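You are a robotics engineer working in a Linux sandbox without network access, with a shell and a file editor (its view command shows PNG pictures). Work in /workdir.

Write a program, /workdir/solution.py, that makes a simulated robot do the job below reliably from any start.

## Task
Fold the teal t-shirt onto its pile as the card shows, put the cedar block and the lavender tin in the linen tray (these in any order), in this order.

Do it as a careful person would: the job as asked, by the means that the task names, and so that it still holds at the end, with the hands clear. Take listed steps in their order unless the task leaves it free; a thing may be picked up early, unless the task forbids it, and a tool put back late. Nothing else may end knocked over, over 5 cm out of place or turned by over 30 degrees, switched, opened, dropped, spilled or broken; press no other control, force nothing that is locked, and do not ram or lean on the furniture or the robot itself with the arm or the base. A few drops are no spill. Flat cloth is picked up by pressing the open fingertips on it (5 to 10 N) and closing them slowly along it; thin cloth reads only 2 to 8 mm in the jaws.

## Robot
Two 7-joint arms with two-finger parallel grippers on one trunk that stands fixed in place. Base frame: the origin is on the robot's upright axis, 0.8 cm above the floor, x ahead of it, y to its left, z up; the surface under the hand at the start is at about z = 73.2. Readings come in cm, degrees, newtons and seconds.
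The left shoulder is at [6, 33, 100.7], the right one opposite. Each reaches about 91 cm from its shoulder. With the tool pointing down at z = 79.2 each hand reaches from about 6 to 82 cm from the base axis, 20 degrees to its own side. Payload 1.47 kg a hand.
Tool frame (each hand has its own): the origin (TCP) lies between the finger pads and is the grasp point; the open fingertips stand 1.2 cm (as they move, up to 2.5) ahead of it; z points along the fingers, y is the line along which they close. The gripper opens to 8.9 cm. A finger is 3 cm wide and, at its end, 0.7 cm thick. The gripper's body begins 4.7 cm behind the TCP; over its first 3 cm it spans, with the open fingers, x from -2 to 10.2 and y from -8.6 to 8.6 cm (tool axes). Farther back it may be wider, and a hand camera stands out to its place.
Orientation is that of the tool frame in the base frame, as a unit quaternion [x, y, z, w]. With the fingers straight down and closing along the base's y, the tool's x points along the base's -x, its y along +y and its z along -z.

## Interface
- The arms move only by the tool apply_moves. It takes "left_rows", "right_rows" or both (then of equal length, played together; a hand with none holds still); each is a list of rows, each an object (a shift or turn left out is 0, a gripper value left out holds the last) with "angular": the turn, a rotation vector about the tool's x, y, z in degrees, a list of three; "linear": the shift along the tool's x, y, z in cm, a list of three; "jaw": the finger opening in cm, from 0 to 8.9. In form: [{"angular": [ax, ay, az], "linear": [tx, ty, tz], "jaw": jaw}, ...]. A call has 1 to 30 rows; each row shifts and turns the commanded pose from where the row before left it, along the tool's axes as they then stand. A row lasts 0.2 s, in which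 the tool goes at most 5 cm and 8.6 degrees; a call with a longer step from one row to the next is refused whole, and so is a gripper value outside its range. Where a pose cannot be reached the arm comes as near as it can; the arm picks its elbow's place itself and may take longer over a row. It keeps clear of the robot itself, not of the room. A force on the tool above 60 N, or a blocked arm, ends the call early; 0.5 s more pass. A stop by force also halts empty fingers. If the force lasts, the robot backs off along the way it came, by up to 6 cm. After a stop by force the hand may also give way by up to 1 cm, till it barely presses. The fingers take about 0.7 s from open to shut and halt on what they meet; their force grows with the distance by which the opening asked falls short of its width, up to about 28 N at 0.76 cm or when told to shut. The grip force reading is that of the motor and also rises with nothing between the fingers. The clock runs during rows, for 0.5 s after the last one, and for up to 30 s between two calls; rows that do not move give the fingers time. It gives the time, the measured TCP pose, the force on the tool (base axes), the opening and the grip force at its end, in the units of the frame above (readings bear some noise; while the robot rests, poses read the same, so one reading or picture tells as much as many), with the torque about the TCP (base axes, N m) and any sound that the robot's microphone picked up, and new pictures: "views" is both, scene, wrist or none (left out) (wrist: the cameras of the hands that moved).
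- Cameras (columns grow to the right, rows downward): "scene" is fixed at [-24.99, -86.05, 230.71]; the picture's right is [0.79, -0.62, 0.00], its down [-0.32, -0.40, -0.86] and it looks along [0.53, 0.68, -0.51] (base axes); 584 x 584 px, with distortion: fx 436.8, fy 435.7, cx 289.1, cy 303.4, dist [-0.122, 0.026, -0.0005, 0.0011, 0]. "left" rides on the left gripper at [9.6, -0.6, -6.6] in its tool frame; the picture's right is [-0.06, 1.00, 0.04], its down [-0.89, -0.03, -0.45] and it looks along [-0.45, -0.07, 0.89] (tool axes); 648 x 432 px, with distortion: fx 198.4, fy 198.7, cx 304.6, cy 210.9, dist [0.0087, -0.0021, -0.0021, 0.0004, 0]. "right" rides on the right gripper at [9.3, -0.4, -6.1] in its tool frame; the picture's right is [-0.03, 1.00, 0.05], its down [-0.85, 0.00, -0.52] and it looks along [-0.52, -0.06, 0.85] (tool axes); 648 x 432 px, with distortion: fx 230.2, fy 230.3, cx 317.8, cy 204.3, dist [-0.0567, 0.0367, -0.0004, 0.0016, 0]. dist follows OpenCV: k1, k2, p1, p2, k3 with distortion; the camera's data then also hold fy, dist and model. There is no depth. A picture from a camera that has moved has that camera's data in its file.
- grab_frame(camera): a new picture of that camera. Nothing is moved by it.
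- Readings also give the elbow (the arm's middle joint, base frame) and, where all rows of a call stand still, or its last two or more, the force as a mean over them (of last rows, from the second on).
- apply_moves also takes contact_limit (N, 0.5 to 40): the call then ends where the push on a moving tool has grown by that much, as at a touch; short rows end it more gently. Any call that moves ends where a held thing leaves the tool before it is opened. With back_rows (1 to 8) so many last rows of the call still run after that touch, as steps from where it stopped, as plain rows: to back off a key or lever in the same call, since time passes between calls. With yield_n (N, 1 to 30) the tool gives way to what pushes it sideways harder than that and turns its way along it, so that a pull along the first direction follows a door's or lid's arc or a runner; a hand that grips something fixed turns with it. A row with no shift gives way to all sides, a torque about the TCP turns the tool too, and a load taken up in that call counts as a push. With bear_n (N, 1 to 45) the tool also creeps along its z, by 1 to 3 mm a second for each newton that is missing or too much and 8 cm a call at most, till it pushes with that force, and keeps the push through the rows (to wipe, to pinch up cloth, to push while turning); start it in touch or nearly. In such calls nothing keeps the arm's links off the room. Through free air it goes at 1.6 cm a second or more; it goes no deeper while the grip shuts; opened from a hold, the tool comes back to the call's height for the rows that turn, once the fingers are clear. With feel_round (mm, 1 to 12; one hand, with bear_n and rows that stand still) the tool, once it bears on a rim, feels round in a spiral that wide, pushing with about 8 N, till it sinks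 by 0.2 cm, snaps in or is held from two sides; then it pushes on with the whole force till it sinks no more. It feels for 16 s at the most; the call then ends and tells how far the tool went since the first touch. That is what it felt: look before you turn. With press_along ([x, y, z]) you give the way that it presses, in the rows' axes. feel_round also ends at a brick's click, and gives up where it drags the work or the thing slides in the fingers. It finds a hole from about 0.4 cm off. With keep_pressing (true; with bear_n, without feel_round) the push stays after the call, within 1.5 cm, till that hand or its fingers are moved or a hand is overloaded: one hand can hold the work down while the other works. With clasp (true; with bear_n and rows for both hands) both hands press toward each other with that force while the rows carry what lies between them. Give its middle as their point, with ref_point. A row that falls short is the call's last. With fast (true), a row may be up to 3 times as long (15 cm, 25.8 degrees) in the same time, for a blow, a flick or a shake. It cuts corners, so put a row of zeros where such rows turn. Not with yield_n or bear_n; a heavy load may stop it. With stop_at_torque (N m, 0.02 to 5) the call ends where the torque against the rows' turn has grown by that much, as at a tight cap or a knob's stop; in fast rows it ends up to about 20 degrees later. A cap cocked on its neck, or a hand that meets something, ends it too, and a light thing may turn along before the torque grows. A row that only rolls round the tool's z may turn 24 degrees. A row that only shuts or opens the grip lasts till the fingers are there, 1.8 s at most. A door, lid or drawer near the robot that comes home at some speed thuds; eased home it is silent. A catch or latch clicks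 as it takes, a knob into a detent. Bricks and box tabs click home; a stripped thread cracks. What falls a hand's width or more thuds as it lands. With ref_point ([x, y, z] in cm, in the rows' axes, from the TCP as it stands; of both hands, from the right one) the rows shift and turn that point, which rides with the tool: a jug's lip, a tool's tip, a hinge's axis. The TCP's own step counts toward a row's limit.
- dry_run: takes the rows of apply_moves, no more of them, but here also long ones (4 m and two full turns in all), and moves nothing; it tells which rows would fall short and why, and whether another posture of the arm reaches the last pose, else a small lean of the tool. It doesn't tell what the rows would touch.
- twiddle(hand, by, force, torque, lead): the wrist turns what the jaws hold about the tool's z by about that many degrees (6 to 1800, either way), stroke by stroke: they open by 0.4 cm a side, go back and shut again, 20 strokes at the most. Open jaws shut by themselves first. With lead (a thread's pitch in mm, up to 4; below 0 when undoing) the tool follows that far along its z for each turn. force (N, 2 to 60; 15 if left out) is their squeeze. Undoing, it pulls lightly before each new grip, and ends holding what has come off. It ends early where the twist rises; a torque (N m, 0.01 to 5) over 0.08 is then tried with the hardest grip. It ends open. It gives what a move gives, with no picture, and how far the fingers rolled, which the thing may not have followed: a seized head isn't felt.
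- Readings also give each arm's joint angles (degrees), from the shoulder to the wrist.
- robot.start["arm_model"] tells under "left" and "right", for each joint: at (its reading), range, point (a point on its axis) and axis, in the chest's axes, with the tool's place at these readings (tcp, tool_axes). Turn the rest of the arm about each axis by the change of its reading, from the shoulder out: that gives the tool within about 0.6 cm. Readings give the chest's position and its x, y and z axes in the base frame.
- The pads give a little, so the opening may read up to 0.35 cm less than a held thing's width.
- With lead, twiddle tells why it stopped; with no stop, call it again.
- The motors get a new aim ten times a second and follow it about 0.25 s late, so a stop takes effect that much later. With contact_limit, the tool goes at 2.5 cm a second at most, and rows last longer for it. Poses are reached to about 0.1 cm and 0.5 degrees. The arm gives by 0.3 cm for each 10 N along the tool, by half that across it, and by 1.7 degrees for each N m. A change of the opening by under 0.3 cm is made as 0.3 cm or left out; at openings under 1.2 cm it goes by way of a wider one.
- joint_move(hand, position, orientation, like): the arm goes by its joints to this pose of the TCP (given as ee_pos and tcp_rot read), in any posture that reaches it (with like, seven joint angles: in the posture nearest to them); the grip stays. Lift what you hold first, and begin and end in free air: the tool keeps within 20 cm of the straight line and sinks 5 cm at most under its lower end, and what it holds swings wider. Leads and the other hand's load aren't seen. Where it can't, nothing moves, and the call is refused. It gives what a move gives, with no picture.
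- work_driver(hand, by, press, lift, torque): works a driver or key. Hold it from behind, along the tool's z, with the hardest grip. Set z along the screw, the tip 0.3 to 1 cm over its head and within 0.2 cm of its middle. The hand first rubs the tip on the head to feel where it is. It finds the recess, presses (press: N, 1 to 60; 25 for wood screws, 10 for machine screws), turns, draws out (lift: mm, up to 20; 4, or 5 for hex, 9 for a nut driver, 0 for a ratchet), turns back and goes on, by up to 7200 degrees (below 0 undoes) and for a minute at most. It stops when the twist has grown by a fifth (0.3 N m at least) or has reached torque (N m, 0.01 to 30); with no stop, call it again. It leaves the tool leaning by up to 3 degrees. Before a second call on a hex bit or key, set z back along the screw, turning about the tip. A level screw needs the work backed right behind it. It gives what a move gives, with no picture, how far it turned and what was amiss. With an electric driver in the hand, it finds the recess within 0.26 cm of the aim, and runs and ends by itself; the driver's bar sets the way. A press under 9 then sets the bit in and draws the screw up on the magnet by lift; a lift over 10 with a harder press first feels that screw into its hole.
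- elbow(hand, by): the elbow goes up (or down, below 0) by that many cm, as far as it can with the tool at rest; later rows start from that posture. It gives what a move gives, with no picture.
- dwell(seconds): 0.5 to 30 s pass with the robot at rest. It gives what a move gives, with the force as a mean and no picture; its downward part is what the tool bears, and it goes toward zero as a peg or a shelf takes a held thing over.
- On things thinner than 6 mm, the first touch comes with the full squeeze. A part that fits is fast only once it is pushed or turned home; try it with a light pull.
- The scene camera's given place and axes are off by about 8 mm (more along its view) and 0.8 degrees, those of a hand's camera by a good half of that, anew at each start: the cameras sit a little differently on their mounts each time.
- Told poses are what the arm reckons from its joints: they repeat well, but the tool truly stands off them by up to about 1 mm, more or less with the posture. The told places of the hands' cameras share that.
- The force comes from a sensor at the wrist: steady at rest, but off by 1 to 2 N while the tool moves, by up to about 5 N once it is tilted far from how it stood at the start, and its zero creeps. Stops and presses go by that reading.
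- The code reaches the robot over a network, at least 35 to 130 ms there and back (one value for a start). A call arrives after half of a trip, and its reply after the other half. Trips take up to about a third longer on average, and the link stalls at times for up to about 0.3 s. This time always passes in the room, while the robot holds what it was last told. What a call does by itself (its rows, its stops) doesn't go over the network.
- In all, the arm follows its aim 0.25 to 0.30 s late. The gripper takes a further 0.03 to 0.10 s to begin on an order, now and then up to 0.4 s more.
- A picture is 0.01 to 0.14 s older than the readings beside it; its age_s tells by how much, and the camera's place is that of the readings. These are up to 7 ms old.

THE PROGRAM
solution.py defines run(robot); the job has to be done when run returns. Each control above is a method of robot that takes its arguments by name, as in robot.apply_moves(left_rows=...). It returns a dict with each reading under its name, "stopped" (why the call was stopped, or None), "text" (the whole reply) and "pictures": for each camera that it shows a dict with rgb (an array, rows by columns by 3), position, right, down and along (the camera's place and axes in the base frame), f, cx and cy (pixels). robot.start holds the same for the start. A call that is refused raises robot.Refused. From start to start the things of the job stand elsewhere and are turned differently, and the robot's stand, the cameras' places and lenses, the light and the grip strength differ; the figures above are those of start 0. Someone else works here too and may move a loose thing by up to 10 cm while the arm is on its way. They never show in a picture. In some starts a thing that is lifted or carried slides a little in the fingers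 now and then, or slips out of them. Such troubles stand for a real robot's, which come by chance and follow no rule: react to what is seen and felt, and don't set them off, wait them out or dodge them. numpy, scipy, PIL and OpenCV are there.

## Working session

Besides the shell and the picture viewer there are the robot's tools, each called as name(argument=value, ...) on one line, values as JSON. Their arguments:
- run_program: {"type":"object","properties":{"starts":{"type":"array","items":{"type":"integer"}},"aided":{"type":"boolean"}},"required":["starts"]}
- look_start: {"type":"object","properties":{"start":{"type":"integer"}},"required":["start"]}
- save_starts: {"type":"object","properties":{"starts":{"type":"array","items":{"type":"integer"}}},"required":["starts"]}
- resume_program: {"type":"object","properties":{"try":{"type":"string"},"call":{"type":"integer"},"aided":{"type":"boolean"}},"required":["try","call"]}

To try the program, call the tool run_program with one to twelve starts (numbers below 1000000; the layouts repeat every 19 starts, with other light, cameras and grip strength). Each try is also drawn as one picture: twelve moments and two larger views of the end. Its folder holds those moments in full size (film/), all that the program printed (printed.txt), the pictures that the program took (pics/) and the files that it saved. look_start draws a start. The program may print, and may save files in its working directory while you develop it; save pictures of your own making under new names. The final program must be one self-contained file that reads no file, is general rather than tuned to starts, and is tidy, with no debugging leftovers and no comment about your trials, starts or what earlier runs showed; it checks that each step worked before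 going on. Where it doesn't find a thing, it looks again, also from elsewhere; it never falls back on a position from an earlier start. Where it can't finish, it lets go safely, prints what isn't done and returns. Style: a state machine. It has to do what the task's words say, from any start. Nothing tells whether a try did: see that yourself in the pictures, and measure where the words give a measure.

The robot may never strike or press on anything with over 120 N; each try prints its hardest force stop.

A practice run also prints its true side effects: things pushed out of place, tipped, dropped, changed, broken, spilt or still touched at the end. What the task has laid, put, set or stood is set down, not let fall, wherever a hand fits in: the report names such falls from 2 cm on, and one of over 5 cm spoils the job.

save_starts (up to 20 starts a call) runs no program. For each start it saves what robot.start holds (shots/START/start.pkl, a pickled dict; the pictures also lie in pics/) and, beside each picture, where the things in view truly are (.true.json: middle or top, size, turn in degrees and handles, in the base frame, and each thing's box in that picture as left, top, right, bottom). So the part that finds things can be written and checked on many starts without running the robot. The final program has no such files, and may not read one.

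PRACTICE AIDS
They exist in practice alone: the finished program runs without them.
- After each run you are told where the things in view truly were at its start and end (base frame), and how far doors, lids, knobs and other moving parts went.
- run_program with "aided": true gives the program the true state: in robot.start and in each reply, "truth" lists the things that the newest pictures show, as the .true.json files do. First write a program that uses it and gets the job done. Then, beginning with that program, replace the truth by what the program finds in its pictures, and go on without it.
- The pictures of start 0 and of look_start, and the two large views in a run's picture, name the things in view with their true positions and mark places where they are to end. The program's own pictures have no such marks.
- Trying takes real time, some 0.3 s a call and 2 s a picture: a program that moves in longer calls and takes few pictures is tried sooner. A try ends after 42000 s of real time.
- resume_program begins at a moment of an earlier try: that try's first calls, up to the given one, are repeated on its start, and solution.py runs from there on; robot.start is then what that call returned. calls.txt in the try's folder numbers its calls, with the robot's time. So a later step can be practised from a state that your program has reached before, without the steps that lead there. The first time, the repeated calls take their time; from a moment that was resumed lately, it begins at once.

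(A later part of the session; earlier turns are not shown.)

```bash
cd /workdir; sed -n 419,460p src/e_fold.py; cat src/f_things.py src/g_run.py src/z_dev.py; cat dev/res.py; cat dev/rp.py
```

```text
    def smooth(self):
        """Pats the shirt on the pile flat."""
        pile = self.pile.frame

        def over(place, height, step=4.8):
            tip = at(pile.world(place), self.pile.top + height)
            return Leg({"right": Goal(tip, aim(pile.yaw, 0), PAT_JAW)}, step=step)

        for place in PATS:
            self.arms.move(over(place, 5), over(place, 2.5))
            self.arms.move(over(place, 0.2, 0.4), contact_limit=PAT_FORCE)
            self.arms.move(over(place, 5))
        self.smoothed = True
        return self.check_stack

    def fetch(self):
        """Takes the shirt by feel, where it lies on something else, and trails it out in the free room."""
        cloth, self.folds, self.spreads, self.laid = self.cloth, 0, 0, None
        places = cloth.points[::9]
        on_pile = np.all(np.abs(self.pile.frame.local(places)) < self.pile.size / 2 - 3, axis=1)
        merit = np.minimum(cloth.depth(places), 4) + 3 * (on_pile | ~self.is_barred(places)) - 0.05 * places[:, 0]
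        place = places[np.argmax(merit)]
        hand = "left" if self.work.local(place)[1] > 0 else "right"
        grip = Grip(place, reaching(hand, at(place, self.z), outward(hand, place)), None)
        self.arms.move(Leg({OTHER[hand]: self.parked(OTHER[hand]), hand: Goal(at(place, self.z + 20), grip.axes, 5.0)}),
                       Leg({hand: Goal(at(place, self.z + 9))}))
        self.arms.move(Leg({hand: Goal(at(place, self.z))}, step=0.4), contact_limit=3)
        self.squeeze({hand: grip}, 5.0)
        self.carry([hand], Leg({hand: Goal(at(place, self.z + 20))}, step=2),
                   Leg({hand: self.carried(hand, at(place, self.z + 44))}))
        self.trail(hand, -SIDE[hand])
        return self.inspect

    # ------------------------------------------------------------ states: the block and the tin

    def take_stock(self):
        """Looks into the tray and chooses a thing that is not in it yet."""
        def finder(view):
            tray = find_tray(view, self.z, self.pile)
            return tray and (view, tray)

        view, self.tray = self.seek("tray", finder, self.tray.frame.world([-15, 0]))
        patch = Patch(self.tray.frame, (-14, 2), (-15, 15), 8)
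        inside = self.in_tray(patch.places) & (self.pile.frame.local(patch.places)[..., 0] > FOLDED_SIZE[0] / 2 + 1)
        seen = {name: FINDERS[name](view, patch, self.z + TRAY_FLOOR, inside) for name in self.brought}
        self.stowed = {name: thing for name, thing in seen.items() if thing}
        print('stowed', {n: (self.tray.frame.local(t.frame.origin), t.size) for n, t in self.stowed.items()})  #D
        self.wanted = next((name for name in FINDERS if name not in self.stowed), None)
        if not self.wanted:
            return None
        self.seek_thing(self.wanted)
        return self.pick

    def pick_axes(self, hand, thing):
        """Axes at which this hand closes on the thing's narrow way or, on a round one, where the fingers have room.
        The right hand tilts as it has to in the tray."""
        place, easy = thing.frame.origin, outward(hand, thing.frame.origin)
        if thing.size[0] > thing.size[1]:
            yaw = easy + wrap(thing.frame.yaw - easy, 180)
        else:
            yaw = min(easy + SIDE[hand] * np.array([0, -20, 20, -40, 40, -60, 60]),
                      key=lambda trial: self.is_barred(Frame(place, trial).world([(0, 4.2), (0, -4.2)])).sum())
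        return aim(yaw, STOW_TILT) if hand == "right" else reaching(hand, at(place, self.z), yaw)

    def pick(self):
        """Takes the wanted thing: with the right hand if that reaches it well, else with the left."""
        thing = self.things[self.wanted]
        place, axes = at(thing.frame.origin, self.z), self.pick_axes("right", thing)
        handy = (abs(wrap(bearing(axes[:, 2]) - outward("right", place))) < 45
                 and stretch("right", place, axes) < EASY_STRETCH)
        hand = "right" if handy or place[1] < -15 else "left"
        self.lift_hands()
        self.arms.move(Leg({OTHER[hand]: self.parked(OTHER[hand])}))
        for _ in range(4):
            place, axes = thing.frame.origin, self.pick_axes(hand, thing)
            view, = self.look({hand: Goal(at(place - 14 * axes[:2, 2], self.z + 7), axes, WIDE)})
            keep('near', ([view], self.work, self.z, self.arms.reply.get('truth')))  #D
            thing = FINDERS[self.wanted](view, Patch.around(place, 15, 8), self.z, True)
            if not thing:
                raise Hitch(f"the {self.wanted} is no longer where it was")
            self.things[self.wanted] = thing
            print('near', hand, thing.frame.origin, round(thing.frame.yaw), thing.size, *[(t['centre'], t['yaw']) for t in self.robot.dry_run(left_rows=[{}]).get('truth', []) if t['name'] == self.wanted])  #D
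            if length(thing.frame.origin - place) < 1.5 and abs(self.pick_axes(hand, thing)[:, 1] @ axes[:, 1]) > 0.97:
                break
        axes = self.pick_axes(hand, thing)
        tip = at(thing.frame.origin - 2 * axes[:2, 2], self.z + 0.3)
        self.arms.move(Leg({hand: Goal(tip + 3.5 * UP, axes, min(thing.size[1] + 2.8, WIDE))}))
        if self.arms.move(Leg({hand: Goal(tip)}, step=0.5), contact_limit=4) and self.arms.tip(hand)[2] > self.z + 0.8:
            raise Hitch(f"the fingers came down on the {self.wanted}")
        self.arms.move(Leg({hand: Goal(tip + 0.05 * UP, None, 0.0)}, rows=6, ramp=True))
        self.carrier = hand
        self.bring(Leg({hand: Goal(at(tip, self.z + CARRY_HEIGHT))}, step=1.5))
        return self.stow if hand == "right" else self.pass_on

    def bring(self, *legs):
        self.arms.move(*legs)
        if self.arms.gap(self.carrier) < 1.4:
            raise Hitch(f"the {self.wanted} is not in the fingers")

    def set_down(self, floor):
        """Lowers what is carried till it stands, lets go of it and lifts the hand."""
        hand, tip = self.carrier, self.arms.tip(self.carrier)
        if not self.arms.move(Leg({hand: Goal(at(tip, floor + 1.2))}, step=0.5),
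                              Leg({hand: Goal(at(tip, floor - 1))}, step=0.2), contact_limit=3):
            raise Hitch(f"the {self.wanted} found no ground")
        tip, jaw = self.arms.tip(hand), min(self.arms.gap(hand) + 1.8, WIDE)
        print('set down at', round(tip[2] - floor, 2))  #D
        self.carrier = None
        self.arms.move(Leg({hand: Goal(tip + 0.05 * UP, None, jaw)}, rows=4, ramp=True), Leg({}),
                       Leg({hand: Goal(tip + 3 * UP)}, rows=2), Leg({hand: Goal(at(tip, self.z + 15))}))

    def pass_on(self):
        """Sets the thing down in the middle, turned so that the right hand can take it."""
        place = self.work.world([14, np.clip(self.work.local([60, 4])[1], -10, 14)])
        axes = self.arms.axes("left")
        swing = wrap(outward("right", place) - 20 - bearing(axes[:, 0]))
        self.bring(Leg({"left": Goal(at(place, self.z + CARRY_HEIGHT), turn("z", swing) @ axes)}, step=3))
        self.set_down(self.z)
        self.things[self.wanted] = self.things[self.wanted]._replace(frame=Frame(place, bearing(axes[:, 0]) + swing))
        return self.pick

    def stow(self):
        """Carries the thing over the tray's side wall into the free room behind the pile and sets it down."""
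        tray, half = self.tray.frame, self.tray.width / 2
        taken = [tray.local(thing.frame.origin)[1] for thing in self.stowed.values()]
        left = 4.6 if taken and taken[0] < 0 else -4.6
        ahead = -self.things[self.wanted].size[0] / 2 - 2.2
        axes = aim(tray.yaw, STOW_TILT)
        self.brought.add(self.wanted)
        self.bring(*[Leg({"right": Goal(at(tray.world([ahead, side]), self.z + CARRY_HEIGHT), axes)}, step=3)
                     for side in (half + 9, left)])
        self.set_down(self.z + TRAY_FLOOR)
        return self.take_stock

    # ------------------------------------------------------------ after a hitch

    def withdraw(self, hand):
        """Opens a hand and lifts it: straight up or, failing that, toward its place of rest."""
        tip = self.arms.tip(hand)
        with suppress(Hitch):
            self.arms.move(Leg({hand: Goal(None, None, max(self.arms.jaw[hand], 4.0))}))
        for place in at(tip, max(tip[2], self.z + 15)), self.parked(hand).tip:
            with suppress(Hitch):
                self.arms.move(Leg({hand: Goal(place)}))
                return

    def recover(self):
        """Sets down what the hands hold, cloth in the middle of the free room, and lifts them."""
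        if self.carrier and self.arms.gap(self.carrier) > 1.4:
            self.set_down(self.z)
        self.carrier = None
        holders = [hand for hand in HANDS if self.arms.jaw[hand] == 0 and self.holding([hand])
                   and self.arms.tip(hand)[2] > self.z + 5]
        if holders:
            hand = max(holders, key=lambda holder: self.arms.tip(holder)[2])
            self.withdraw(OTHER[hand])
            with suppress(Hitch):
                self.arms.swing(OTHER[hand], self.parked(OTHER[hand]))
                self.arms.swing(hand, self.carried(hand, self.spot(20, 0, 42)))
                self.trail(hand, SIDE[hand])
        for hand in HANDS:
            self.withdraw(hand)




def run(robot):
    """Steps through the states; after a hitch it lets go and returns to the state that looks again."""
    job = Job(robot)
    stowing = job.take_stock, job.pick, job.pass_on, job.stow
    fallbacks = {job.survey: job.survey, job.find_room: job.find_room, job.smooth: job.check_stack,
                 **dict.fromkeys(stowing, job.take_stock)}
    state, visits = job.survey, Counter()
    while state and visits[state] < (MOST_VISITS if state in fallbacks else MOST_SHIRT_VISITS):
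        visits[state] += 1
        print('STATE', state.__name__, 't', job.arms.reply['time_s'])  #D
        if state.__name__ in STOPS or state == job.untangle and job.arms.reply['time_s'] > LIMIT or state == job.inspect and job.arms.reply['time_s'] > LIMIT + 150: break  #D
        try:
            state = state()
        except Hitch as hitch:
            print(f"Hitch in {state.__name__}: {hitch}")
            state = fallbacks.get(state, job.inspect)
            with suppress(Hitch):
                job.recover()
    with suppress(Hitch):
        job.recover()
    if state and state not in stowing:
        print("Not done: the t-shirt is not folded onto its pile.")
    for name in FINDERS:
        if name not in job.stowed:
            print(f"Not done: the {name} is not in the tray.")


VAR = {}
LIMIT = 1100
STOPS = ()
_Job, _run = Job, run
class Job(_Job):
    def truth(self):
        for t in self.robot.dry_run(left_rows=[{}]).get('truth', []):
            if 'teal' in t['name']:
                print('  TRUE top', round(t['top_z'] - self.z, 1))
                self.true = t
    def look_at_cloth(self):
        cloth = _Job.look_at_cloth(self); self.truth()
        return cloth
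    def snap(self):
        keep('snap', ([self.view(h) for h in HANDS], self.work, self.z, [self.arms.tip(h) for h in HANDS]))
    def report(self, view):
        keep('final', ([view], self.work, self.pile.top + 1.2, None))
        cloth = self.cloth
        rim = self.pile.frame.local(cloth.rim); ob = cloth.oblong(self.pile.frame.yaw)
        print('on pile', rim.min(axis=0), rim.max(axis=0), ob.size, round(ob.filled, 2), 'yaw', round(wrap(ob.frame.yaw - self.pile.frame.yaw))); self.true = None; self.truth()
        if self.true: print('  corners', self.pile.frame.local(np.array(self.true['corners'])).round(1).tolist(), 'neck', self.pile.frame.local(self.true['neck']))

SOURCE = '034'
def rebuilt(robot):
    import __main__, glob
    for k, v in list(globals().items()):
        if isinstance(v, type): setattr(__main__, k, v)
    d = f'/workdir/runs/{SOURCE}_start{START}/'; load = lambda f: pickle.load(open(f, 'rb'))
    j = Job(robot); shots = load(d + 'k001_survey.pkl')[0]
    j.errors = mount_errors(shots); j.casts = {hand: colour_cast(picture) for hand, picture in shots[-2:]}
    _, j.work, j.z, _ = load(sorted(glob.glob(d + 'k*_cloth.pkl'))[0]); j.table = Patch(j.work, (-5, 48), (-70, 70), 5)
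    V = [np.array(x.split(), float) for x in re.findall(r'\[([^\]]*)\]', [l for l in open(d + 'printed.txt') if l.startswith('z ')][0])]
    view = load(d + 'k003_down.pkl')[0][0]
    j.pile = find_pile(view, Patch.around(V[1], 22, 8), j.z + PILE_HEIGHT, j.work.yaw); j.tray = find_tray(view, j.z, j.pile)
    j.things = {n: Thing(Frame(v, 0), np.array([5., 5])) for n, v in zip(FINDERS, V[3:])}
    for h in HANDS: j.arms.jaw[h] = 0.0 if j.arms.gap(h) < 1.5 else j.arms.gap(h)
    return j

def resumed(robot):
    j = rebuilt(robot)
    exec(open('/workdir/dev/res.py').read(), globals() | {'j': j, 'robot': robot, 'G': globals()})

PROBE = False
def run(robot):
    import traceback
    globals().update(VAR); print('VAR', VAR)
    try:
        resumed(robot) if robot.start['time_s'] > 1 else _run(robot)
    except Exception as e:
        print('CRASH', traceback.format_exc(-3))
    print(' ' * 2500)
j.withdraw('right'); j.arms.swing('right', j.parked('right'))
for _ in range(9):
    with suppress(Hitch):
        if j.arms.tip('left')[2] < j.z + 14: j.arms.move(Leg({'left': Goal(at(j.arms.tip('left')[:2] + [0, 4], j.z + 15))}))
print('NOW'); j.recover(); print('NEXT', j.inspect().__name__)
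"""replay of a final-build try from its pictures"""
from kv import *
def pics(d):
    out=[]
    for f in sorted(glob.glob(d+'/pics/*.json'),key=lambda f:(int(os.path.basename(f).split('_')[0]),f)):
        n,h=os.path.basename(f)[:-5].split('_')[:2]
        if h not in HANDS or int(n)==0 or 'true' in f: continue
        p=json.load(open(f)); p['rgb']=cv2.imread(f[:-4]+'png')[...,::-1].copy(); out.append((int(n),h,p))
    return out
def replay(r,s):
    d=f'/workdir/runs/{int(r):03d}_start{s}'
    if os.path.exists(d+'/rp.pkl'): return pickle.load(open(d+'/rp.pkl','rb'))
    P=pics(d); shots=[(h,p) for n,h,p in P[:8]]; er=mount_errors(shots); ca={h:colour_cast(p) for h,p in shots[-2:]}
    V=lambda h,p:View(p,er[h],ca[h])
    def nominal(h,p):
        p0=json.load(open(d+f'/pics/000_{h}.json')); R0=np.array([p0['right'],p0['down'],p0['along']]).T; R=np.array([p['right'],p['down'],p['along']]).T
        h7,p7=[x for x in shots[-2:] if x[0]==h][0]; R7=np.array([p7['right'],p7['down'],p7['along']]).T
        off=R7.T@(np.array([54,22*SIDE[h],ROUGH_TABLE_Z+48])-p7['position'])
        return np.array(p['position'])+R@off, R@R7.T@aim(0,34)
    z=np.mean([nominal(h,p)[0][2]-32 for n,h,p in P[8:10]]); ev=[]; i=8; work=None
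    while i<len(P):
        n,h,p=P[i]; c,a=nominal(h,p); H=c[2]-z; tilt=np.degrees(np.arccos(-a[2,2]))
        if abs(H-43)<1.5 and i+1<len(P) and P[i+1][0]==n+1:
            c2=nominal(*P[i+1][1:])[0]
            if work is None: yaw=bearing(c-c2)-90; work=Frame((c+c2)[:2]/2-11*heading(yaw),yaw)
            ev.append(('cloth',n,[V(h,p),V(*P[i+1][1:])])); i+=1
        elif abs(H-32)<.9 and tilt<33: ev.append(('down',n,[V(h,p)]))
        elif abs(H-34)<.9 and tilt<33: ev.append(('final',n,[V(h,p)]))
        elif abs(H-34)<2: ev.append(('trail',n,[V(h,p)]))
        else: ev.append(('other',n,[V(h,p)]))
        i+=1
    pickle.dump((z,work,ev),open(d+'/rp.pkl','wb')); return z,work,ev
def starts(r): return sorted(int(d.split('start')[1]) for d in glob.glob(f'/workdir/runs/{int(r):03d}_start*') if '_' not in d.split('start')[1])
class Rb: start={}
def line(a):
    r,s=a; z,work,ev=replay(r,s); o=[]; ims=[]; tab=Patch(work,(-5,48),(-70,70),5); pl=None
    for i,(kind,n,views) in enumerate(ev):
        if kind=='trail': o.append('u')
        if kind=='cloth':
            try: c=Cloth(views,tab,z+.3)
            except Hitch: o.append('none'); continue
            if c.area>.45*SHIRT_AREA+40:
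                lie,m=fit_lie(c,True); j=Job(Rb); j.cloth,j.lie=c,lie; t=f'm{m:.2f}'; cr=-lie.beyond(np.array([(0,0),NECK]))
                if m<.35 and abs(wrap(lie.frame.yaw-work.yaw-90*lie.open_side))<22 and cr.min()>2 and cr.max()<14:
                    dk,_=front_neckline(c,lie.neck(c),lie.open_side*np.linspace(32,70,18),(1,1)); t+=' '+'UD'[int(dk<.03)]+'lr'[lie.open_side<0]+f'{j.first_crease()[1]}'
                o.append(t)
            else:
                ob=Cloth(views,tab,z+1.1).oblong(work.yaw); o.append(f'<{n}:{ob.size}{ob.filled:.2f}>')
        if kind=='final':
            if ev[i-1][0]=='down':
                v=ev[i-1][2][0]; pl=find_pile(v,Patch.around(v.position[:2]-[3,0],22,8),z+4.4,work.yaw); tr=find_tray(v,z,pl); pile=Frame(pl.frame.origin,pl.frame.yaw+np.clip(wrap(tr.frame.yaw-pl.frame.yaw,180)/2,-2,2))
            pa=Patch.around(pile.origin,30,8); cloth=Cloth(views,pa,z+5.9); frame,size,filled=cloth.oblong(pile.yaw); rim=pile.local(cloth.rim)
            neck=Frame(cloth.edge(frame.origin,frame.ahead)-.5*frame.ahead,frame.yaw); dk,oc=front_neckline(cloth,neck,np.linspace(-70,70,36),(1.5,3.5))
            o.append(f"\n     STACK{n} {size} {rim.min(0)}{rim.max(0)} f{filled:.2f} yaw{wrap(frame.yaw-pile.yaw):.0f} out{cloth.sticking_out(frame):.1f} dk{dk:.2f} oc{oc:.1f} aside{pile.local([frame.origin,neck.world([0,oc])])[:,1]}"+('' if i+1<len(ev) and ev[i+1][0]=='final' else '\n'))
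            if not(i+1<len(ev) and ev[i+1][0]=='final'):
                pa=Patch(pile,(-12,12),(-12,12),9); im=u8(views[0].top(pa,z+5.9)); poly(im,pa,rect(pile,(17.8,16.3)),(255,255,0)); ims.append(label(im,f"{s}/{n}"+' pat'*(ev[i-1][0]=='final')+' OK'*(i+1<len(ev) and ev[i+1][0]=='down')))
    return re.sub(r'\[ +','[',re.sub(r'(\d|\.)  +',r'\1 ',f'{s}: '+' '.join(o))).rstrip(),ims
if __name__=='__main__':
    from multiprocessing import Pool
    r=sys.argv[1]; res=Pool(4).map(line,[(r,s) for s in sys.argv[2:] or starts(r)])
    for t,_ in res: print(t)
    save('a',grid([i for _,ims in res for i in ims],8))
```

```bash
cd /workdir; cat src/a_base.py
```

```text
"""Folds the teal t-shirt onto its pile, then puts the cedar block and the lavender tin in the tray.

Lengths are in cm, angles in degrees and places in the base frame. Poses of a hand are those of its
fingertips. The job is a state machine (class Job): each state looks, acts and names the next state.
"""
from collections import Counter, namedtuple
from contextlib import suppress
import os, pickle, time, re  #D

import cv2
import numpy as np
from scipy import ndimage
from scipy.optimize import least_squares
from scipy.spatial.transform import Rotation

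HANDS = ("left", "right")
SIDE = {"left": 1, "right": -1}
OTHER = {"left": "right", "right": "left"}
UP = np.array([0.0, 0.0, 1.0])
WIDE = 8.9                  # the jaws' widest opening
FINGER_HALF_WIDTH = 1.45
FINGER_LENGTH = 2.5         # from the TCP to the tips of nearly shut fingers
CAMERA_MOUNT = np.array([9.5, 0.0, -6.4])
CAMERA_DOWN_TILT = 29       # the tilt at which a hand's camera looks straight down
EASY_STRETCH = 61.0
FULL_STRETCH = 64.0
ELBOW_UP = [20, -10, 0, 120, 0, 45, 0]
ROUGH_TABLE_Z = 73.7
T0 = time.time()  #D
START = int(os.getcwd().split('start')[-1].split('_')[0]) if 'start' in os.getcwd() else -1  #D
np.set_printoptions(precision=1, suppress=True, linewidth=200)  #D
KEPT = [0]  #D
def keep(name, thing):  #D
    KEPT[0] += 1; print('  keep', KEPT[0], name)  #D
    import __main__  #D
    for k, v in list(globals().items()):  #D
        if isinstance(v, type) and v.__module__ == '<run_path>': v.__module__ = '__main__'; setattr(__main__, k, v)  #D
    if START >= 0: pickle.dump(thing, open(f'k{KEPT[0]:03d}_{name}.pkl', 'wb'))  #D


class Hitch(Exception):
    """A step did not go as planned."""


# ---------------------------------------------------------------- geometry

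def turn(axis, degrees):
    return Rotation.from_euler(axis, degrees, degrees=True).as_matrix()


def heading(degrees):
    return np.array([np.cos(np.radians(degrees)), np.sin(np.radians(degrees))])


def bearing(vector):
    return float(np.degrees(np.arctan2(vector[1], vector[0])))


def wrap(degrees, period=360.0):
    return (degrees + period / 2) % period - period / 2


def length(vector):
    return float(np.linalg.norm(vector))


def unit(vector):
    return np.asarray(vector, float) / max(length(vector), 1e-9)


def at(xy, z):
    return np.array([xy[0], xy[1], z], float)


def blend(axes, other, share):
    """The orientation that lies this share of the way from one to the other."""
    return axes @ Rotation.from_rotvec(Rotation.from_matrix(axes.T @ other).as_rotvec() * share).as_matrix()


class Frame:
    """A level frame with coordinates (ahead, left)."""

    def __init__(self, origin, yaw):
        self.origin = np.array(origin[:2], float)
        self.yaw = float(yaw)
        self.axes = np.array([heading(yaw), heading(yaw + 90)])
        self.ahead, self.left = self.axes

    def world(self, local):
        return self.origin + np.asarray(local, float) @ self.axes

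    def local(self, world):
        return (np.asarray(world, float)[..., :2] - self.origin) @ self.axes.T


# ---------------------------------------------------------------- the arms

Goal = namedtuple("Goal", "tip axes jaw", defaults=(None, None, None))


def aim(yaw, tilt):
    """Tool axes with the fingers tilted from straight down toward yaw, and the camera on that side."""
    return turn("z", yaw) @ turn("y", -tilt) @ np.diag([1.0, -1.0, -1.0])


def tip_offset(axes):
    """From the TCP to the lowest edge of the fingertips."""
    return axes @ [-FINGER_HALF_WIDTH * np.clip(axes[2, 0] / 0.4, -1, 1), 0, FINGER_LENGTH]


def shoulder(hand):
    return np.array([6.0, 33.0 * SIDE[hand], 100.7])


def outward(hand, place):
    """The bearing of a place from a hand's shoulder."""
    return bearing(np.asarray(place)[:2] - shoulder(hand)[:2])


def stretch(hand, tip, axes):
    """How far the upper arm and the forearm have to span for this pose."""
    wrist = tip - tip_offset(axes) - 24.7 * axes[:, 2] - shoulder(hand)
    along = wrist @ axes[:, 2]
    return float(np.hypot(along, np.sqrt(max(wrist @ wrist - along ** 2, 0)) - 7.6))


def reaching(hand, tip, yaw, least=0, most=65):
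    """The axes of this yaw with the least tilt at which the hand reaches the place with ease."""
    choices = [aim(yaw, tilt) for tilt in np.arange(least, most + 1, 2.5)]
    spans = np.array([stretch(hand, tip, axes) for axes in choices])
    return choices[int(np.argmax(spans <= max(EASY_STRETCH, spans.min() + 0.5)))]


def leaning(axes, toward, degrees):
    """These axes with the fingers swung toward a bearing."""
    return Rotation.from_rotvec(at(heading(toward - 90), 0) * degrees, degrees=True).as_matrix() @ axes


def within_reach(hand, goal, limit=FULL_STRETCH):
    """The goal with the fingers swung outward, and then drawn in, as far as the arm's length demands."""
    tip, axes = goal.tip, goal.axes
    while stretch(hand, tip, axes) > limit:
        swung = leaning(axes, outward(hand, tip), 2)
        if swung[2, 2] < -0.4 and stretch(hand, tip, swung) < stretch(hand, tip, axes) - 0.1:
            axes = swung
        else:
            tip = tip - at(0.3 * heading(outward(hand, tip)), 0)
    return Goal(tip, axes, goal.jaw)


def camera_at(place, yaw=0, tilt=CAMERA_DOWN_TILT):
    """The goal that brings a hand's camera to this place, with the fingers out of the way."""
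    axes = aim(yaw, tilt)
    return Goal(np.asarray(place, float) - axes @ CAMERA_MOUNT + tip_offset(axes), axes, WIDE)


class Leg:
    """A straight move of one or both hands to their goals; with ramp the jaws move evenly along it."""

    def __init__(self, goals, rows=1, step=4.8, ramp=False):
        self.goals, self.rows, self.step, self.ramp = goals, rows, step, ramp


class Arms:
    """Moves the hands through legs and keeps the newest readings."""

    def __init__(self, robot):
        self.robot = robot
        self.reply = robot.start
        self.jaw = dict.fromkeys(HANDS, WIDE)
        self.sunk = dict.fromkeys(HANDS, 0.0)   # how far a pressing hand's aim lies under its place

    def axes(self, hand):
        return Rotation.from_quat(self.reply[hand + "_tcp_rot"]).as_matrix()

    def tip(self, hand):
        return np.array(self.reply[hand + "_ee_pos"], float) + tip_offset(self.axes(hand))

    def gap(self, hand):
        return float(self.reply[hand + "_finger_gap"])

    def joints(self, hand):
        return np.array(self.reply[hand + "_joint angles"], float)

    def _tracks(self, legs, coarse=False):
        """For each hand that the legs name, its poses row by row, from where it is aimed now."""
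        tracks = {hand: [Goal(self.tip(hand) - self.sunk[hand] * UP, self.axes(hand), self.jaw[hand])]
                  for hand in HANDS if any(hand in leg.goals for leg in legs)}
        for leg in legs:
            count, ends = leg.rows, {}
            for hand, track in tracks.items():
                now = track[-1]
                end = Goal(*(old if new is None else new for old, new in zip(now, leg.goals.get(hand, Goal()))))
                end = within_reach(hand, end)
                angle = Rotation.from_matrix(now.axes.T @ end.axes).magnitude()
                count = max(count, int(np.ceil(max((length(end.tip - now.tip) + 6 * angle) / leg.step,
                                                   np.degrees(angle) / 8.4))))
                ends[hand] = now, end
            count = 1 if coarse else count
            for hand, (now, end) in ends.items():
                for share in np.arange(1, count + 1) / count:
                    jaw = now.jaw + (end.jaw - now.jaw) * share if leg.ramp else end.jaw
                    tracks[hand].append(Goal(now.tip + (end.tip - now.tip) * share,
                                             blend(now.axes, end.axes, share), jaw))
        return tracks

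    @staticmethod
    def _rows(track):
        rows = []
        for now, then in zip(track, track[1:]):
            shift = (then.tip - tip_offset(then.axes)) - (now.tip - tip_offset(now.axes))
            row = {"linear": (now.axes.T @ shift).tolist(),
                   "angular": Rotation.from_matrix(now.axes.T @ then.axes).as_rotvec(degrees=True).tolist()}
            if then.jaw != now.jaw:
                row["jaw"] = float(np.clip(then.jaw, 0, WIDE))
            rows.append(row)
        return rows

    def move(self, *legs, **options):
        """Plays the legs. Tells whether a touch that was asked for ended them; any other stop is a hitch."""
        tracks = self._tracks(legs)
        count = len(next(iter(tracks.values()))) - 1
        t = self.reply['time_s']  #D
        for first in range(0, count, 30):
            parts = {hand: track[first:first + 31] for hand, track in tracks.items()}
            try:
                self.reply = self.robot.apply_moves(
                    **{hand + "_rows": self._rows(part) for hand, part in parts.items()}, **options)
            except self.robot.Refused as refusal:
                raise Hitch(f"a move was refused: {refusal}") from refusal
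            self.show(count, t)  #D
            for hand, part in parts.items():
                self.jaw[hand] = part[-1].jaw
                self.sunk[hand] = 0.4 if "bear_n" in options else 0.0
            if self.reply["stopped"] and "contact_limit" in options:
                return True
            if self.reply["stopped"]:
                raise Hitch(self.reply["stopped"])
            if "out of reach" in self.reply["text"] and any(
                    length(self.tip(hand) - part[-1].tip) > 1.5 for hand, part in parts.items()):
                raise Hitch("a pose was out of reach")
        return False

    def can_move(self, *legs):
        """Whether the arms reach every pose of these legs without meeting each other."""
        rows = {hand + "_rows": self._rows(track) for hand, track in self._tracks(legs, coarse=True).items()}
        try:
            text = self.robot.dry_run(**rows)["text"]
            if 'fall short' in text: print('  dry n', re.sub(r'hand would fall short: row [0-9, ]*|\(1 is at the shoulder\)', '', text).replace('\n', ' ')[:250])  #D
            return "fall short" not in text
        except self.robot.Refused:
            return False

    def show(self, count, t):  #D
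        import inspect; L = self.reply; f = inspect.currentframe().f_back.f_back  #D
        print(f"  {f.f_code.co_name} n{count} dt{L['time_s']-t:.1f} t{L['time_s']:.0f} r{time.time()-T0:.0f}", *[f"| {h[0]} {self.tip(h)} F{length(L[h + '_force']):.0f} {self.gap(h)} q{self.joints(h).astype(int)}" for h in HANDS], 'STOP ' + L['stopped'][:70] if L['stopped'] else '')  #D
        for l in L['text'].split('\n'):  #D
            if not l.startswith(('time_s', 'left_', 'right_', 'chest', 'head pan', 'stopped', 'left joints', 'right joints', 'pictures')): print('     !', l[:220])  #D
    def swing(self, hand, goal):
        """Brings an arm to a goal by its joints, in the posture that leaves it the most room.
        If they find no way there, the hand first goes straight toward the goal as far as it can."""
        for nearer in None, Goal(goal.tip), Goal(goal.tip, goal.axes):
            if nearer:
                with suppress(Hitch):
                    self.move(Leg({hand: nearer}))
            with suppress(self.robot.Refused):
                self.reply = self.robot.joint_move(
                    hand=hand, position=(goal.tip - tip_offset(goal.axes)).tolist(),
                    orientation=Rotation.from_matrix(goal.axes).as_quat().tolist(), like=ELBOW_UP)
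                self.sunk[hand] = 0.0
                self.show(0, 0)  #D
                return
        raise Hitch("a move by the joints was refused")
```

```bash
cd /workdir; cat src/b_eyes.py src/c_shirt.py
```

```text
# ---------------------------------------------------------------- pictures

class Patch:
    """A rectangle of a frame, seen from above as an image whose top is ahead."""

    def __init__(self, frame, ahead, left, scale):
        self.frame, self.scale = frame, scale
        self.corner = np.array([ahead[1], left[1]], float)
        self.shape = (int((ahead[1] - ahead[0]) * scale), int((left[1] - left[0]) * scale))
        self.places = self.world(np.stack(np.meshgrid(np.arange(self.shape[1]), np.arange(self.shape[0])), -1))

    @classmethod
    def around(cls, place, radius, scale, yaw=0):
        return cls(Frame(place, yaw), (-radius, radius), (-radius, radius), scale)

    def world(self, pixels):
        return self.frame.world(self.corner - np.asarray(pixels, float)[..., ::-1] / self.scale)

    def pixels(self, world):
        return ((self.corner - self.frame.local(world)) * self.scale)[..., ::-1]

    def sample(self, image, world):
        pixels = self.pixels(world)
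        values = ndimage.map_coordinates(np.asarray(image, np.float32), pixels.reshape(-1, 2).T[::-1], order=1)
        return values.reshape(pixels.shape[:-1])

    def blobs(self, mask, least):
        """The connected parts of a mask of at least this area, largest first."""
        count, labels, stats, _ = cv2.connectedComponentsWithStats(mask.astype(np.uint8))
        order = sorted(range(1, count), key=lambda index: -stats[index, cv2.CC_STAT_AREA])
        return [labels == index for index in order if stats[index, cv2.CC_STAT_AREA] >= least * self.scale ** 2]

    def outline(self, mask):
        contours, _ = cv2.findContours(mask.astype(np.uint8), cv2.RETR_EXTERNAL, cv2.CHAIN_APPROX_NONE)
        return self.world(max(contours, key=cv2.contourArea)[:, 0])

    def depth(self, mask):
        """How far inside the mask each pixel lies; below zero outside it."""
        inside, outside = (cv2.distanceTransform(part.astype(np.uint8), cv2.DIST_L2, 5) for part in (mask, ~mask))
        return np.where(mask, inside - 0.5, 0.5 - outside) / self.scale


class View:
    """A picture with its camera's place, set right by the error (shift, turn) of that camera's mount."""

    def __init__(self, picture, error=np.zeros(6), white=np.ones(3)):
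        told = np.array([picture["right"], picture["down"], picture["along"]], float).T
        self.position = np.array(picture["position"], float) + told @ error[:3]
        self.axes = told @ Rotation.from_rotvec(error[3:], degrees=True).as_matrix()
        self.focal = np.array([picture["f"], picture.get("fy", picture["f"])], float)
        self.centre = np.array([picture["cx"], picture["cy"]], float)
        self.distortion = np.array(picture.get("dist", np.zeros(5)), float)
        self.rgb, self.white = np.asarray(picture["rgb"], np.uint8), white

    def project(self, points):
        local = (points - self.position) @ self.axes
        x, y = (local[..., axis] / np.maximum(local[..., 2], 1e-3) for axis in (0, 1))
        k1, k2, p1, p2, k3 = self.distortion
        r2 = x * x + y * y
        gain = 1 + r2 * (k1 + r2 * (k2 + r2 * k3))
        pixels = np.stack([x * gain + 2 * p1 * x * y + p2 * (r2 + 2 * x * x),
                           y * gain + p1 * (r2 + 2 * y * y) + 2 * p2 * x * y], -1) * self.focal + self.centre
        pixels[(r2 > 9) | (1 + r2 * (3 * k1 + r2 * (5 * k2 + 7 * r2 * k3)) < 0.1)] = -1e4
        return pixels

    def rays(self, pixels):
        """The directions of these pixels in the camera's own axes."""
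        lens = np.array([[self.focal[0], 0, self.centre[0]], [0, self.focal[1], self.centre[1]], [0, 0, 1]])
        flat = cv2.undistortPointsIter(np.array(pixels, float).reshape(-1, 1, 2), lens, self.distortion,
                                       None, None, (3, 40, 1e-6)).reshape(-1, 2)
        rays = np.column_stack([flat, np.ones(len(flat))])
        return rays / np.linalg.norm(rays, axis=1, keepdims=True)

    def top(self, patch, z):
        """The patch at this height in true colours; black where the picture does not show it."""
        pixels = self.project(np.dstack([patch.places, np.full(patch.shape, z)])).astype(np.float32)
        image = cv2.remap(self.rgb, pixels, None, cv2.INTER_CUBIC, borderMode=cv2.BORDER_REPLICATE)
        seen = np.all((pixels >= 0) & (pixels <= np.array(self.rgb.shape[1::-1]) - 1), axis=-1)
        levels = np.arange(256.0)[:, None, None]
        balance = levels / self.white ** (1 - (levels / 255) ** 10)      # what is overexposed stays so
        return cv2.LUT(image, balance.astype(np.float32)) * seen[..., None]


def colour_cast(picture):
    """A camera's colour cast, from the grey floor in the lower half of a picture."""
    rgb = cv2.blur(np.asarray(picture["rgb"], np.uint8), (7, 7))
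    floor = rgb[len(rgb) // 2:].reshape(-1, 3).astype(float)
    floor = floor[(floor.min(axis=1) > 50) & (floor.max(axis=1) < 245)]
    return np.median(floor / floor.mean(axis=1, keepdims=True), axis=0) if len(floor) else np.ones(3)


def mount_errors(shots):
    """The errors of the cameras' mounts at which the rays to the same spots in several pictures meet."""
    sift = cv2.SIFT_create(1500, contrastThreshold=0.015, enable_precise_upscale=True)
    features = []
    for _, picture in shots:
        view = View(picture)
        spots, marks = sift.detectAndCompute(cv2.cvtColor(view.rgb, cv2.COLOR_RGB2GRAY), None)
        features.append((view.rays([spot.pt for spot in spots]), marks))
    pairs = np.array([(i, j, *features[i][0][best.queryIdx], *features[j][0][best.trainIdx])
                      for i in range(len(shots)) for j in range(i)
                      for best, second in cv2.BFMatcher().knnMatch(features[i][1], features[j][1], 2)
                      if best.distance < 0.8 * second.distance])
    first, second = pairs[:, :2].astype(int).T

    def meeting(errors):
        """By how many pixels the rays of each pair miss each other, and how far off and how high they meet."""
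        views = [View(picture, errors.reshape(2, 6)[HANDS.index(hand)]) for hand, picture in shots]
        axes, origins = np.array([view.axes for view in views]), np.array([view.position for view in views])
        one = np.einsum("nij,nj->ni", axes[first], pairs[:, 2:5])
        two = np.einsum("nij,nj->ni", axes[second], pairs[:, 5:8])
        base, normal = origins[second] - origins[first], np.cross(one, two)
        miss = (base * normal).sum(1) / np.sqrt((np.cross(base, one) ** 2 + np.cross(base, two) ** 2).sum(1))
        distance = (np.cross(base, two) * normal).sum(1) / ((normal ** 2).sum(1) + 1e-9)
        return 230 * miss, distance, origins[first, 2] + one[:, 2] * distance

    errors = np.zeros(12)
    for limit, scale in ((12, 2), (1.5, 0.3)):
        miss, distance, height = meeting(errors)
        sound = (np.abs(miss) < limit) & (distance > 15) & (height > -15)
        weight = np.where(height[sound] > ROUGH_TABLE_Z - 10, 1.0, 0.3)
        errors = least_squares(lambda trial: np.concatenate([meeting(trial)[0][sound] * weight, 0.8 * trial]),
                               errors, loss="soft_l1", f_scale=scale, max_nfev=15).x
    return dict(zip(HANDS, errors.reshape(2, 6)))


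# ---------------------------------------------------------------- finding things

def coloured(image, hue, spread, saturation):
    hsv = cv2.cvtColor(cv2.GaussianBlur(image, (0, 0), 1.0), cv2.COLOR_RGB2HSV)
    return (np.abs(wrap(hsv[..., 0] - hue)) < spread) & (hsv[..., 1] > saturation) & (hsv[..., 2] > 25)


def is_teal(image):
    return coloured(image, 178, 37, 0.22)


def is_wood(image):
    return coloured(image, 45, 45, 0.13) & (image[..., 0] > 90)


def is_pink(image):
    return coloured(image, 345, 35, 0.09)


def box_of(points):
    """The frame (long side ahead) and the size of the least rectangle round these points."""
    centre, size, yaw = cv2.minAreaRect(np.asarray(points, np.float32))
    return Frame(centre, yaw if size[0] >= size[1] else yaw + 90), np.sort(size)[::-1]


def strongest_step(patch, image, origin, yaw, offsets, half_length, enough=np.inf):
    """Among lines across this heading, the offset and size of the image's greatest rise, or its first great enough."""
    grid = np.stack(np.meshgrid(offsets, np.linspace(-half_length, half_length, 40), indexing="ij"), -1)
    frame = Frame(origin, yaw)
    rise = patch.sample(image, frame.world(grid + [0.25, 0])) - patch.sample(image, frame.world(grid - [0.25, 0]))
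    steps = np.sort(rise, axis=1)[:, 6:-6].mean(axis=1)
    if steps.max() > enough:
        steps = steps[offsets < offsets[np.argmax(steps > enough)] + 0.7]
    return float(offsets[np.argmax(steps)]), float(steps.max())


def find_table_edge(views, z):
    """A frame on the table's near edge that heads across the table."""
    patch = Patch(Frame((0, 0), 0), (25, 75), (-40, 40), 4)
    tops = [view.top(patch, z) for view in views]
    warmth = cv2.GaussianBlur(sum((top[..., 0] - top[..., 2]) / (top[..., 0] + 30) for top in tops), (0, 0), 1.5)
    yaw, (offset, _) = max(((yaw, strongest_step(patch, warmth, (0, 0), yaw, np.arange(35, 65, 0.25), 28))
                            for yaw in np.arange(-20, 20.1, 0.5)), key=lambda found: found[1][1])
    return Frame(offset * heading(yaw), yaw)


Pile = namedtuple("Pile", "frame size top")       # the frame heads toward the collar
Tray = namedtuple("Tray", "frame width")          # the frame is at the far wall and heads out of the tray
Thing = namedtuple("Thing", "frame size")         # the frame heads along the long side


def find_pile(view, patch, top, yaw):
    """The pile whose top is at this height; its collar is at the end that shows seams."""
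    image = view.top(patch, top - 0.7)
    blobs = patch.blobs(ndimage.binary_opening(ndimage.binary_fill_holes(is_pink(image)), iterations=2), 150)
    blobs = [blob for blob in blobs if box_of(patch.outline(blob))[1][0] < 24]
    if not blobs:
        return None
    mask = ndimage.binary_fill_holes(blobs[0])
    points = patch.places[mask][::7]
    middle = points.mean(axis=0)
    frame = max((Frame(middle, yaw + off) for off in np.arange(-30, 30.1, 0.5)),
                key=lambda trial: patch.sample(mask, trial.world(trial.local(points) * [1, -1])).sum())
    outline = frame.local(patch.outline(mask))
    frame = Frame(frame.world((outline.min(axis=0) + outline.max(axis=0)) / 2), frame.yaw)
    grey = cv2.GaussianBlur(image.mean(axis=2), (0, 0), 1.5)
    end = np.stack(np.meshgrid(np.arange(1.5, 6.5, 0.2), np.arange(-2.5, 2.6, 0.5)), -1)
    seams = [np.abs(np.diff(patch.sample(grey, frame.world(way * end)).mean(axis=0), 2)).sum() for way in (1, -1)]
    return Pile(Frame(frame.origin, frame.yaw + 180 * (seams[1] > 1.5 * seams[0])), np.ptp(outline, axis=0), top)


def find_tray(view, z, pile):
    """The tray round the pile, by the step from its shaded inner walls to its bright rim."""
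    ahead = wrap(pile.frame.yaw, 180)
    floor = pile.frame.origin + 9 * heading(ahead)
    patch = Patch.around(floor, 22, 8)
    brightness = np.log(view.top(patch, z + 2.2)[..., 1] + 20)

    def walls(yaw, ways):
        return np.array([strongest_step(patch, brightness, floor, yaw + way, np.arange(8, 17, 0.1), 8, 0.08)
                         for way in ways]).T

    yaw = max(ahead + np.arange(-10, 10.1, 0.5), key=lambda trial: walls(trial, (90, -90))[1].sum())
    (far, left, right), steps = walls(yaw, (0, 90, -90))
    if steps.min() < 0.04:
        return None
    return Tray(Frame(Frame(floor, yaw).world([far, (left - right) / 2]), yaw), left + right)


def find_tin(view, patch, z, allowed):
    """The tin is a small compact patch of lavender, or of white where the light glares on its lid."""
    top = view.top(patch, z + 1.4)
    red, green, blue = cv2.split(cv2.GaussianBlur(top, (0, 0), 1.0))
    lavender = coloured(top, 275, 35, 0.15)
    for mask in lavender | (blue > 0.96 * green) & (red > 0.93 * green) & (red > 130), lavender:
        for blob in patch.blobs(ndimage.binary_opening(ndimage.binary_fill_holes(mask & allowed), iterations=2), 8):
            centre, radius = cv2.minEnclosingCircle(patch.outline(blob).astype(np.float32))
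            ring = centre + (radius + 1) * np.array([heading(angle) for angle in range(0, 360, 10)])
            compact = blob.sum() > 1.7 * (radius * patch.scale) ** 2
            if 1.8 < radius < 4.2 and compact and patch.sample(blue < 0.93 * red, ring).mean() > 0.65:
                return Thing(Frame(centre, 0), np.full(2, 2 * radius))
    return None


def find_block(view, patch, z, allowed):
    """The block is the sharp-edged oblong that is redder than the wood round it."""
    top = view.top(patch, z + 1.4)
    smooth = cv2.GaussianBlur(top, (0, 0), 0.12 * patch.scale) + 10
    redness = np.log(smooth[..., 0] / smooth[..., 1]) - 0.3 * np.log(smooth[..., 1])
    warm = coloured(top, 25, 45, 0.1) & allowed
    if not warm.any():
        return None
    found, best = None, 0.03
    for level in np.median(redness[warm]) + np.arange(0.03, 0.5, 0.025):
        mask = ndimage.binary_opening((redness > level) & warm, iterations=max(1, int(0.3 * patch.scale)))
        for blob in patch.blobs(mask, 8):
            frame, size = box_of(patch.outline(blob))
            filled = ndimage.binary_fill_holes(blob).sum() / patch.scale ** 2 / np.prod(size + 1 / patch.scale)
            if 4.5 < size[0] < 8.5 and 1.6 < size[1] < 5.2 and filled > 0.75:
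                depth = patch.depth(blob)
                inner, outer = (depth > 0) & (depth < 0.5), (depth < 0) & (depth > -0.5)
                score = (np.median(redness[inner]) - np.percentile(redness[outer], 70)) * filled ** 3
                if score > best and warm[outer].mean() > 0.6:
                    found, best = Thing(frame, size), score
    return found


# ---------------------------------------------------------------- the shirt

# The shirt's outline as (from the hem toward the collar, from its middle line).
HALF_OUTLINE = np.array([(0, 13.3), (20.5, 13.3), (19, 17), (26, 21.2), (27, 20.5), (32.1, 10.8), (34.1, 6),
                         (35.3, 4.6), (34.4, 1.8)])
NECK = np.array([31.0, 0])
COLLAR_PEAK = HALF_OUTLINE[-2]
OUTLINE = np.vstack([HALF_OUTLINE, HALF_OUTLINE[::-1] * [1, -1]])
PATTERN = Patch(Frame((0, 0), 0), (-12, 48), (-34, 34), 4)
PATTERN_MASK = cv2.fillPoly(np.zeros(PATTERN.shape, np.uint8), [PATTERN.pixels(OUTLINE).round().astype(int)], 1) > 0
PATTERN_DEPTH = PATTERN.depth(PATTERN_MASK) - 0.125
PATTERN_RIM = PATTERN.outline(PATTERN_MASK)[::4]
PATTERN_MIDDLE = PATTERN.places[PATTERN_MASK].mean(axis=0)
SHIRT_AREA = cv2.contourArea(OUTLINE.astype(np.float32))

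Oblong = namedtuple("Oblong", "frame size filled")


class Cloth:
    """The teal cloth as seen from above: what some view shows as teal and none as bare table."""

    def __init__(self, views, patch, z):
        tops = [view.top(patch, z) for view in views]
        mask = np.any([is_teal(top) for top in tops], axis=0) & ~np.any([is_wood(top) for top in tops], axis=0)
        blobs = patch.blobs(mask, 25)
        if not blobs:
            raise Hitch("the shirt is not in view")
        self.views, self.patch, self.z = views, patch, z
        self.mask = ndimage.binary_fill_holes(blobs[0])
        self.points = patch.places[self.mask]
        self.middle = self.points.mean(axis=0)
        self.area = len(self.points) / patch.scale ** 2
        self.rim = patch.outline(self.mask)
        self._depth = patch.depth(self.mask)

    def depth(self, places):
        return self.patch.sample(self._depth + 20, places) - 20

    def corner(self, near, out, radius=3.5):
        """Of the cloth near a place, the point that lies farthest in this direction."""
        distance = np.linalg.norm(self.points - near, axis=1)
        close = self.points[distance < max(radius, distance.min() + 2)]
        return close[close @ out > (close @ out).max() - 0.25].mean(axis=0)

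    def way_out(self, place, radius=5):
        """The direction in which the cloth points at this place of its rim."""
        points = self.points[::7]
        return unit(place - points[np.linalg.norm(points - place, axis=1) < radius].mean(axis=0))

    def pointedness(self, places):
        """How good a tip the rim makes at each of these places: sharp, but with enough cloth to pinch."""
        ring = 3 * np.array([heading(angle) for angle in range(0, 360, 10)])
        flesh = np.array([self.depth(place - 2.7 * self.way_out(place)) for place in places])
        return (self.depth(places[:, None] + ring) < 0).mean(axis=1) - 0.5 * (flesh < 0.6)

    def edge(self, inside, out):
        """Where the cloth ends on the way from a place inside it in this direction."""
        line = inside + np.arange(0, 45, 0.05)[:, None] * out
        return line[np.argmax(self.depth(line) < 0)]

    def between_sides(self, frame, ahead):
        """The middle between the cloth's left and right edges, so far ahead in this frame."""
        return np.mean([self.edge(frame.world([ahead, 0]), side * frame.left) for side in (1, -1)], axis=0)

    def sticking_out(self, frame):
        """How far the cloth sticks out, at most, beyond the main run of one of its four sides in this frame."""
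        sides = [Frame(frame.origin, frame.yaw + way) for way in (0, 90, 180, 270)]
        runs = [[self.edge(side.world([0, left]), side.ahead) for left in np.arange(-6, 6.1, 0.5)] for side in sides]
        return max(side.local(self.rim)[:, 0].max() - np.percentile(side.local(run)[:, 0], 60)
                   for side, run in zip(sides, runs))

    def oblong(self, yaw):
        """The rectangle that the cloth fills best, heading within 45 degrees of this yaw."""
        points = self.points[::5]
        frame = min((Frame(self.middle, trial) for trial in yaw + np.arange(-45, 45, 0.5)),
                    key=lambda trial: np.prod(np.mean(trial.local(points) ** 4, axis=0)))
        rim = frame.local(self.rim)
        size = np.ptp(rim, axis=0)
        return Oblong(Frame(frame.world(rim.min(axis=0) + size / 2), frame.yaw), size, self.area / np.prod(size))


def pattern_depth(points):
    return PATTERN.sample(PATTERN_DEPTH + 15, points) - 15


class Lie:
    """How the shirt lies: its frame, the line (bearing, offset) beyond which it is folded over, and its size."""

    def __init__(self, x, y, yaw, fold, offset, percent=96):
        self.frame = Frame((x, y), yaw)
        self.normal, self.offset, self.scale = heading(fold), offset, percent / 100
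        self.open_side = 1 if self.normal[1] < 0 else -1

    def beyond(self, points):
        return (np.asarray(points) - PATTERN_MIDDLE) @ self.normal - self.offset

    def opposite(self, points):
        return points - 2 * self.beyond(points)[..., None] * self.normal

    def place(self, points):
        """Where these points of the pattern lie on the table."""
        return self.frame.world(self.scale * (points - 2 * np.maximum(self.beyond(points), 0)[..., None] * self.normal))

    def depth(self, places):
        points = self.frame.local(places) / self.scale
        return np.minimum(-self.beyond(points), np.maximum(pattern_depth(points), pattern_depth(self.opposite(points))))

    def by_larger_part(self):
        """The same lie, told so that the smaller part is the one that is folded over."""
        if self.offset >= 0:
            return self
        hem, collar = self.frame.world(self.scale * self.opposite(np.array([(0.0, 0), (1, 0)])))
        return Lie(*hem, bearing(collar - hem), 180 - bearing(self.normal), -self.offset, 100 * self.scale)

    def is_bare(self, point):
        """Whether the fold leaves this point of the pattern clear of the other part."""
        return abs(self.beyond(point)) > 1.5 and pattern_depth(self.opposite(point)) < -1.5

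    def neck(self, cloth):
        """The frame in the middle of the collar's edge, from the collar's peak on the open side."""
        ahead, out = self.frame.ahead, self.open_side * self.frame.left
        peak = cloth.corner(self.place(COLLAR_PEAK * [1, self.open_side]), unit(ahead + 0.2 * out), 2.5)
        return Frame(peak - 0.9 * ahead - COLLAR_PEAK[1] * out, self.frame.yaw)

    def gaps(self, cloth):
        """How far the cloth's rim is from this outline, and how far the pattern sticks out of the cloth."""
        return np.concatenate([self.depth(cloth.rim[::5]), np.minimum(cloth.depth(self.place(PATTERN_RIM)), 0)])


def fit_lie(cloth, folded):
    """The flat, or the once folded, lie that fits the cloth best, and the mean gap between their outlines."""
    folds = [(angle, offset) for angle in range(0, 360, 15) for offset in (1, 4, 8, 12)] if folded else [(0, 99)]
    yaws = np.arange(0, 360, 12)
    rims = np.array([Frame(cloth.middle, yaw).local(cloth.rim[::12]) for yaw in yaws])
    grid = PATTERN.places[::6, ::6]
    guesses = []
    for fold in folds:
        lie = Lie(0, 0, 0, *fold)
        covered = grid[lie.depth(grid) > 0]
        middle = covered.mean(axis=0)
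        misfits = np.abs(lie.depth(rims + middle)).mean(axis=1) + abs(len(covered) * 2.25 - cloth.area) / 200
        guesses += [(misfits[i], (*(cloth.middle - Frame((0, 0), yaws[i]).world(middle)), yaws[i], *fold, 96))
                    for i in np.argsort(misfits)[:2]]

    def gaps(values):
        return Lie(*values).gaps(cloth)

    def slopes(values):
        return np.column_stack([(gaps(values + step) - gaps(values - step)) / 0.4 for step in 0.2 * np.eye(6)])

    bounds = [-np.inf] * 5 + [90], [np.inf] * 5 + [106]
    fits = [least_squares(gaps, values, slopes, bounds, loss="cauchy", f_scale=0.8, x_scale=[1, 1, 3, 3, 1, 1],
                          max_nfev=15) for _, values in sorted(guesses)[:8]]
    best = min(fits, key=lambda fit: fit.cost)
    return Lie(*best.x).by_larger_part(), float(np.abs(best.fun).mean())


def front_neckline(cloth, neck, angles, leeway):
    """How dark the deep neckline of the shirt's front shows at these angles round the neck, and how far off centre."""
    spokes = np.array([heading(180 - angle) for angle in angles])
    centres = np.stack(np.meshgrid(*(np.arange(-way, way, 0.12) for way in leeway)), -1).reshape(-1, 1, 2)
    patch = Patch.around(neck.origin, 12, 10)
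    darkness = np.zeros(len(centres))
    for view in cloth.views:
        shade = cv2.GaussianBlur(np.log(view.top(patch, cloth.z).mean(axis=2) + 10), (0, 0), 1.0)
        rings = np.array([patch.sample(shade, neck.world(centres + radius * spokes))
                          for radius in np.arange(4.4, 6.1, 0.27)])
        seam = (np.minimum(rings[:-4], rings[4:]) - rings[2:-2]).max(axis=0)
        darkness = np.maximum(darkness, np.percentile(seam, 25, axis=1))
    return darkness.max(), centres[np.argmax(darkness), 0, 1]
```

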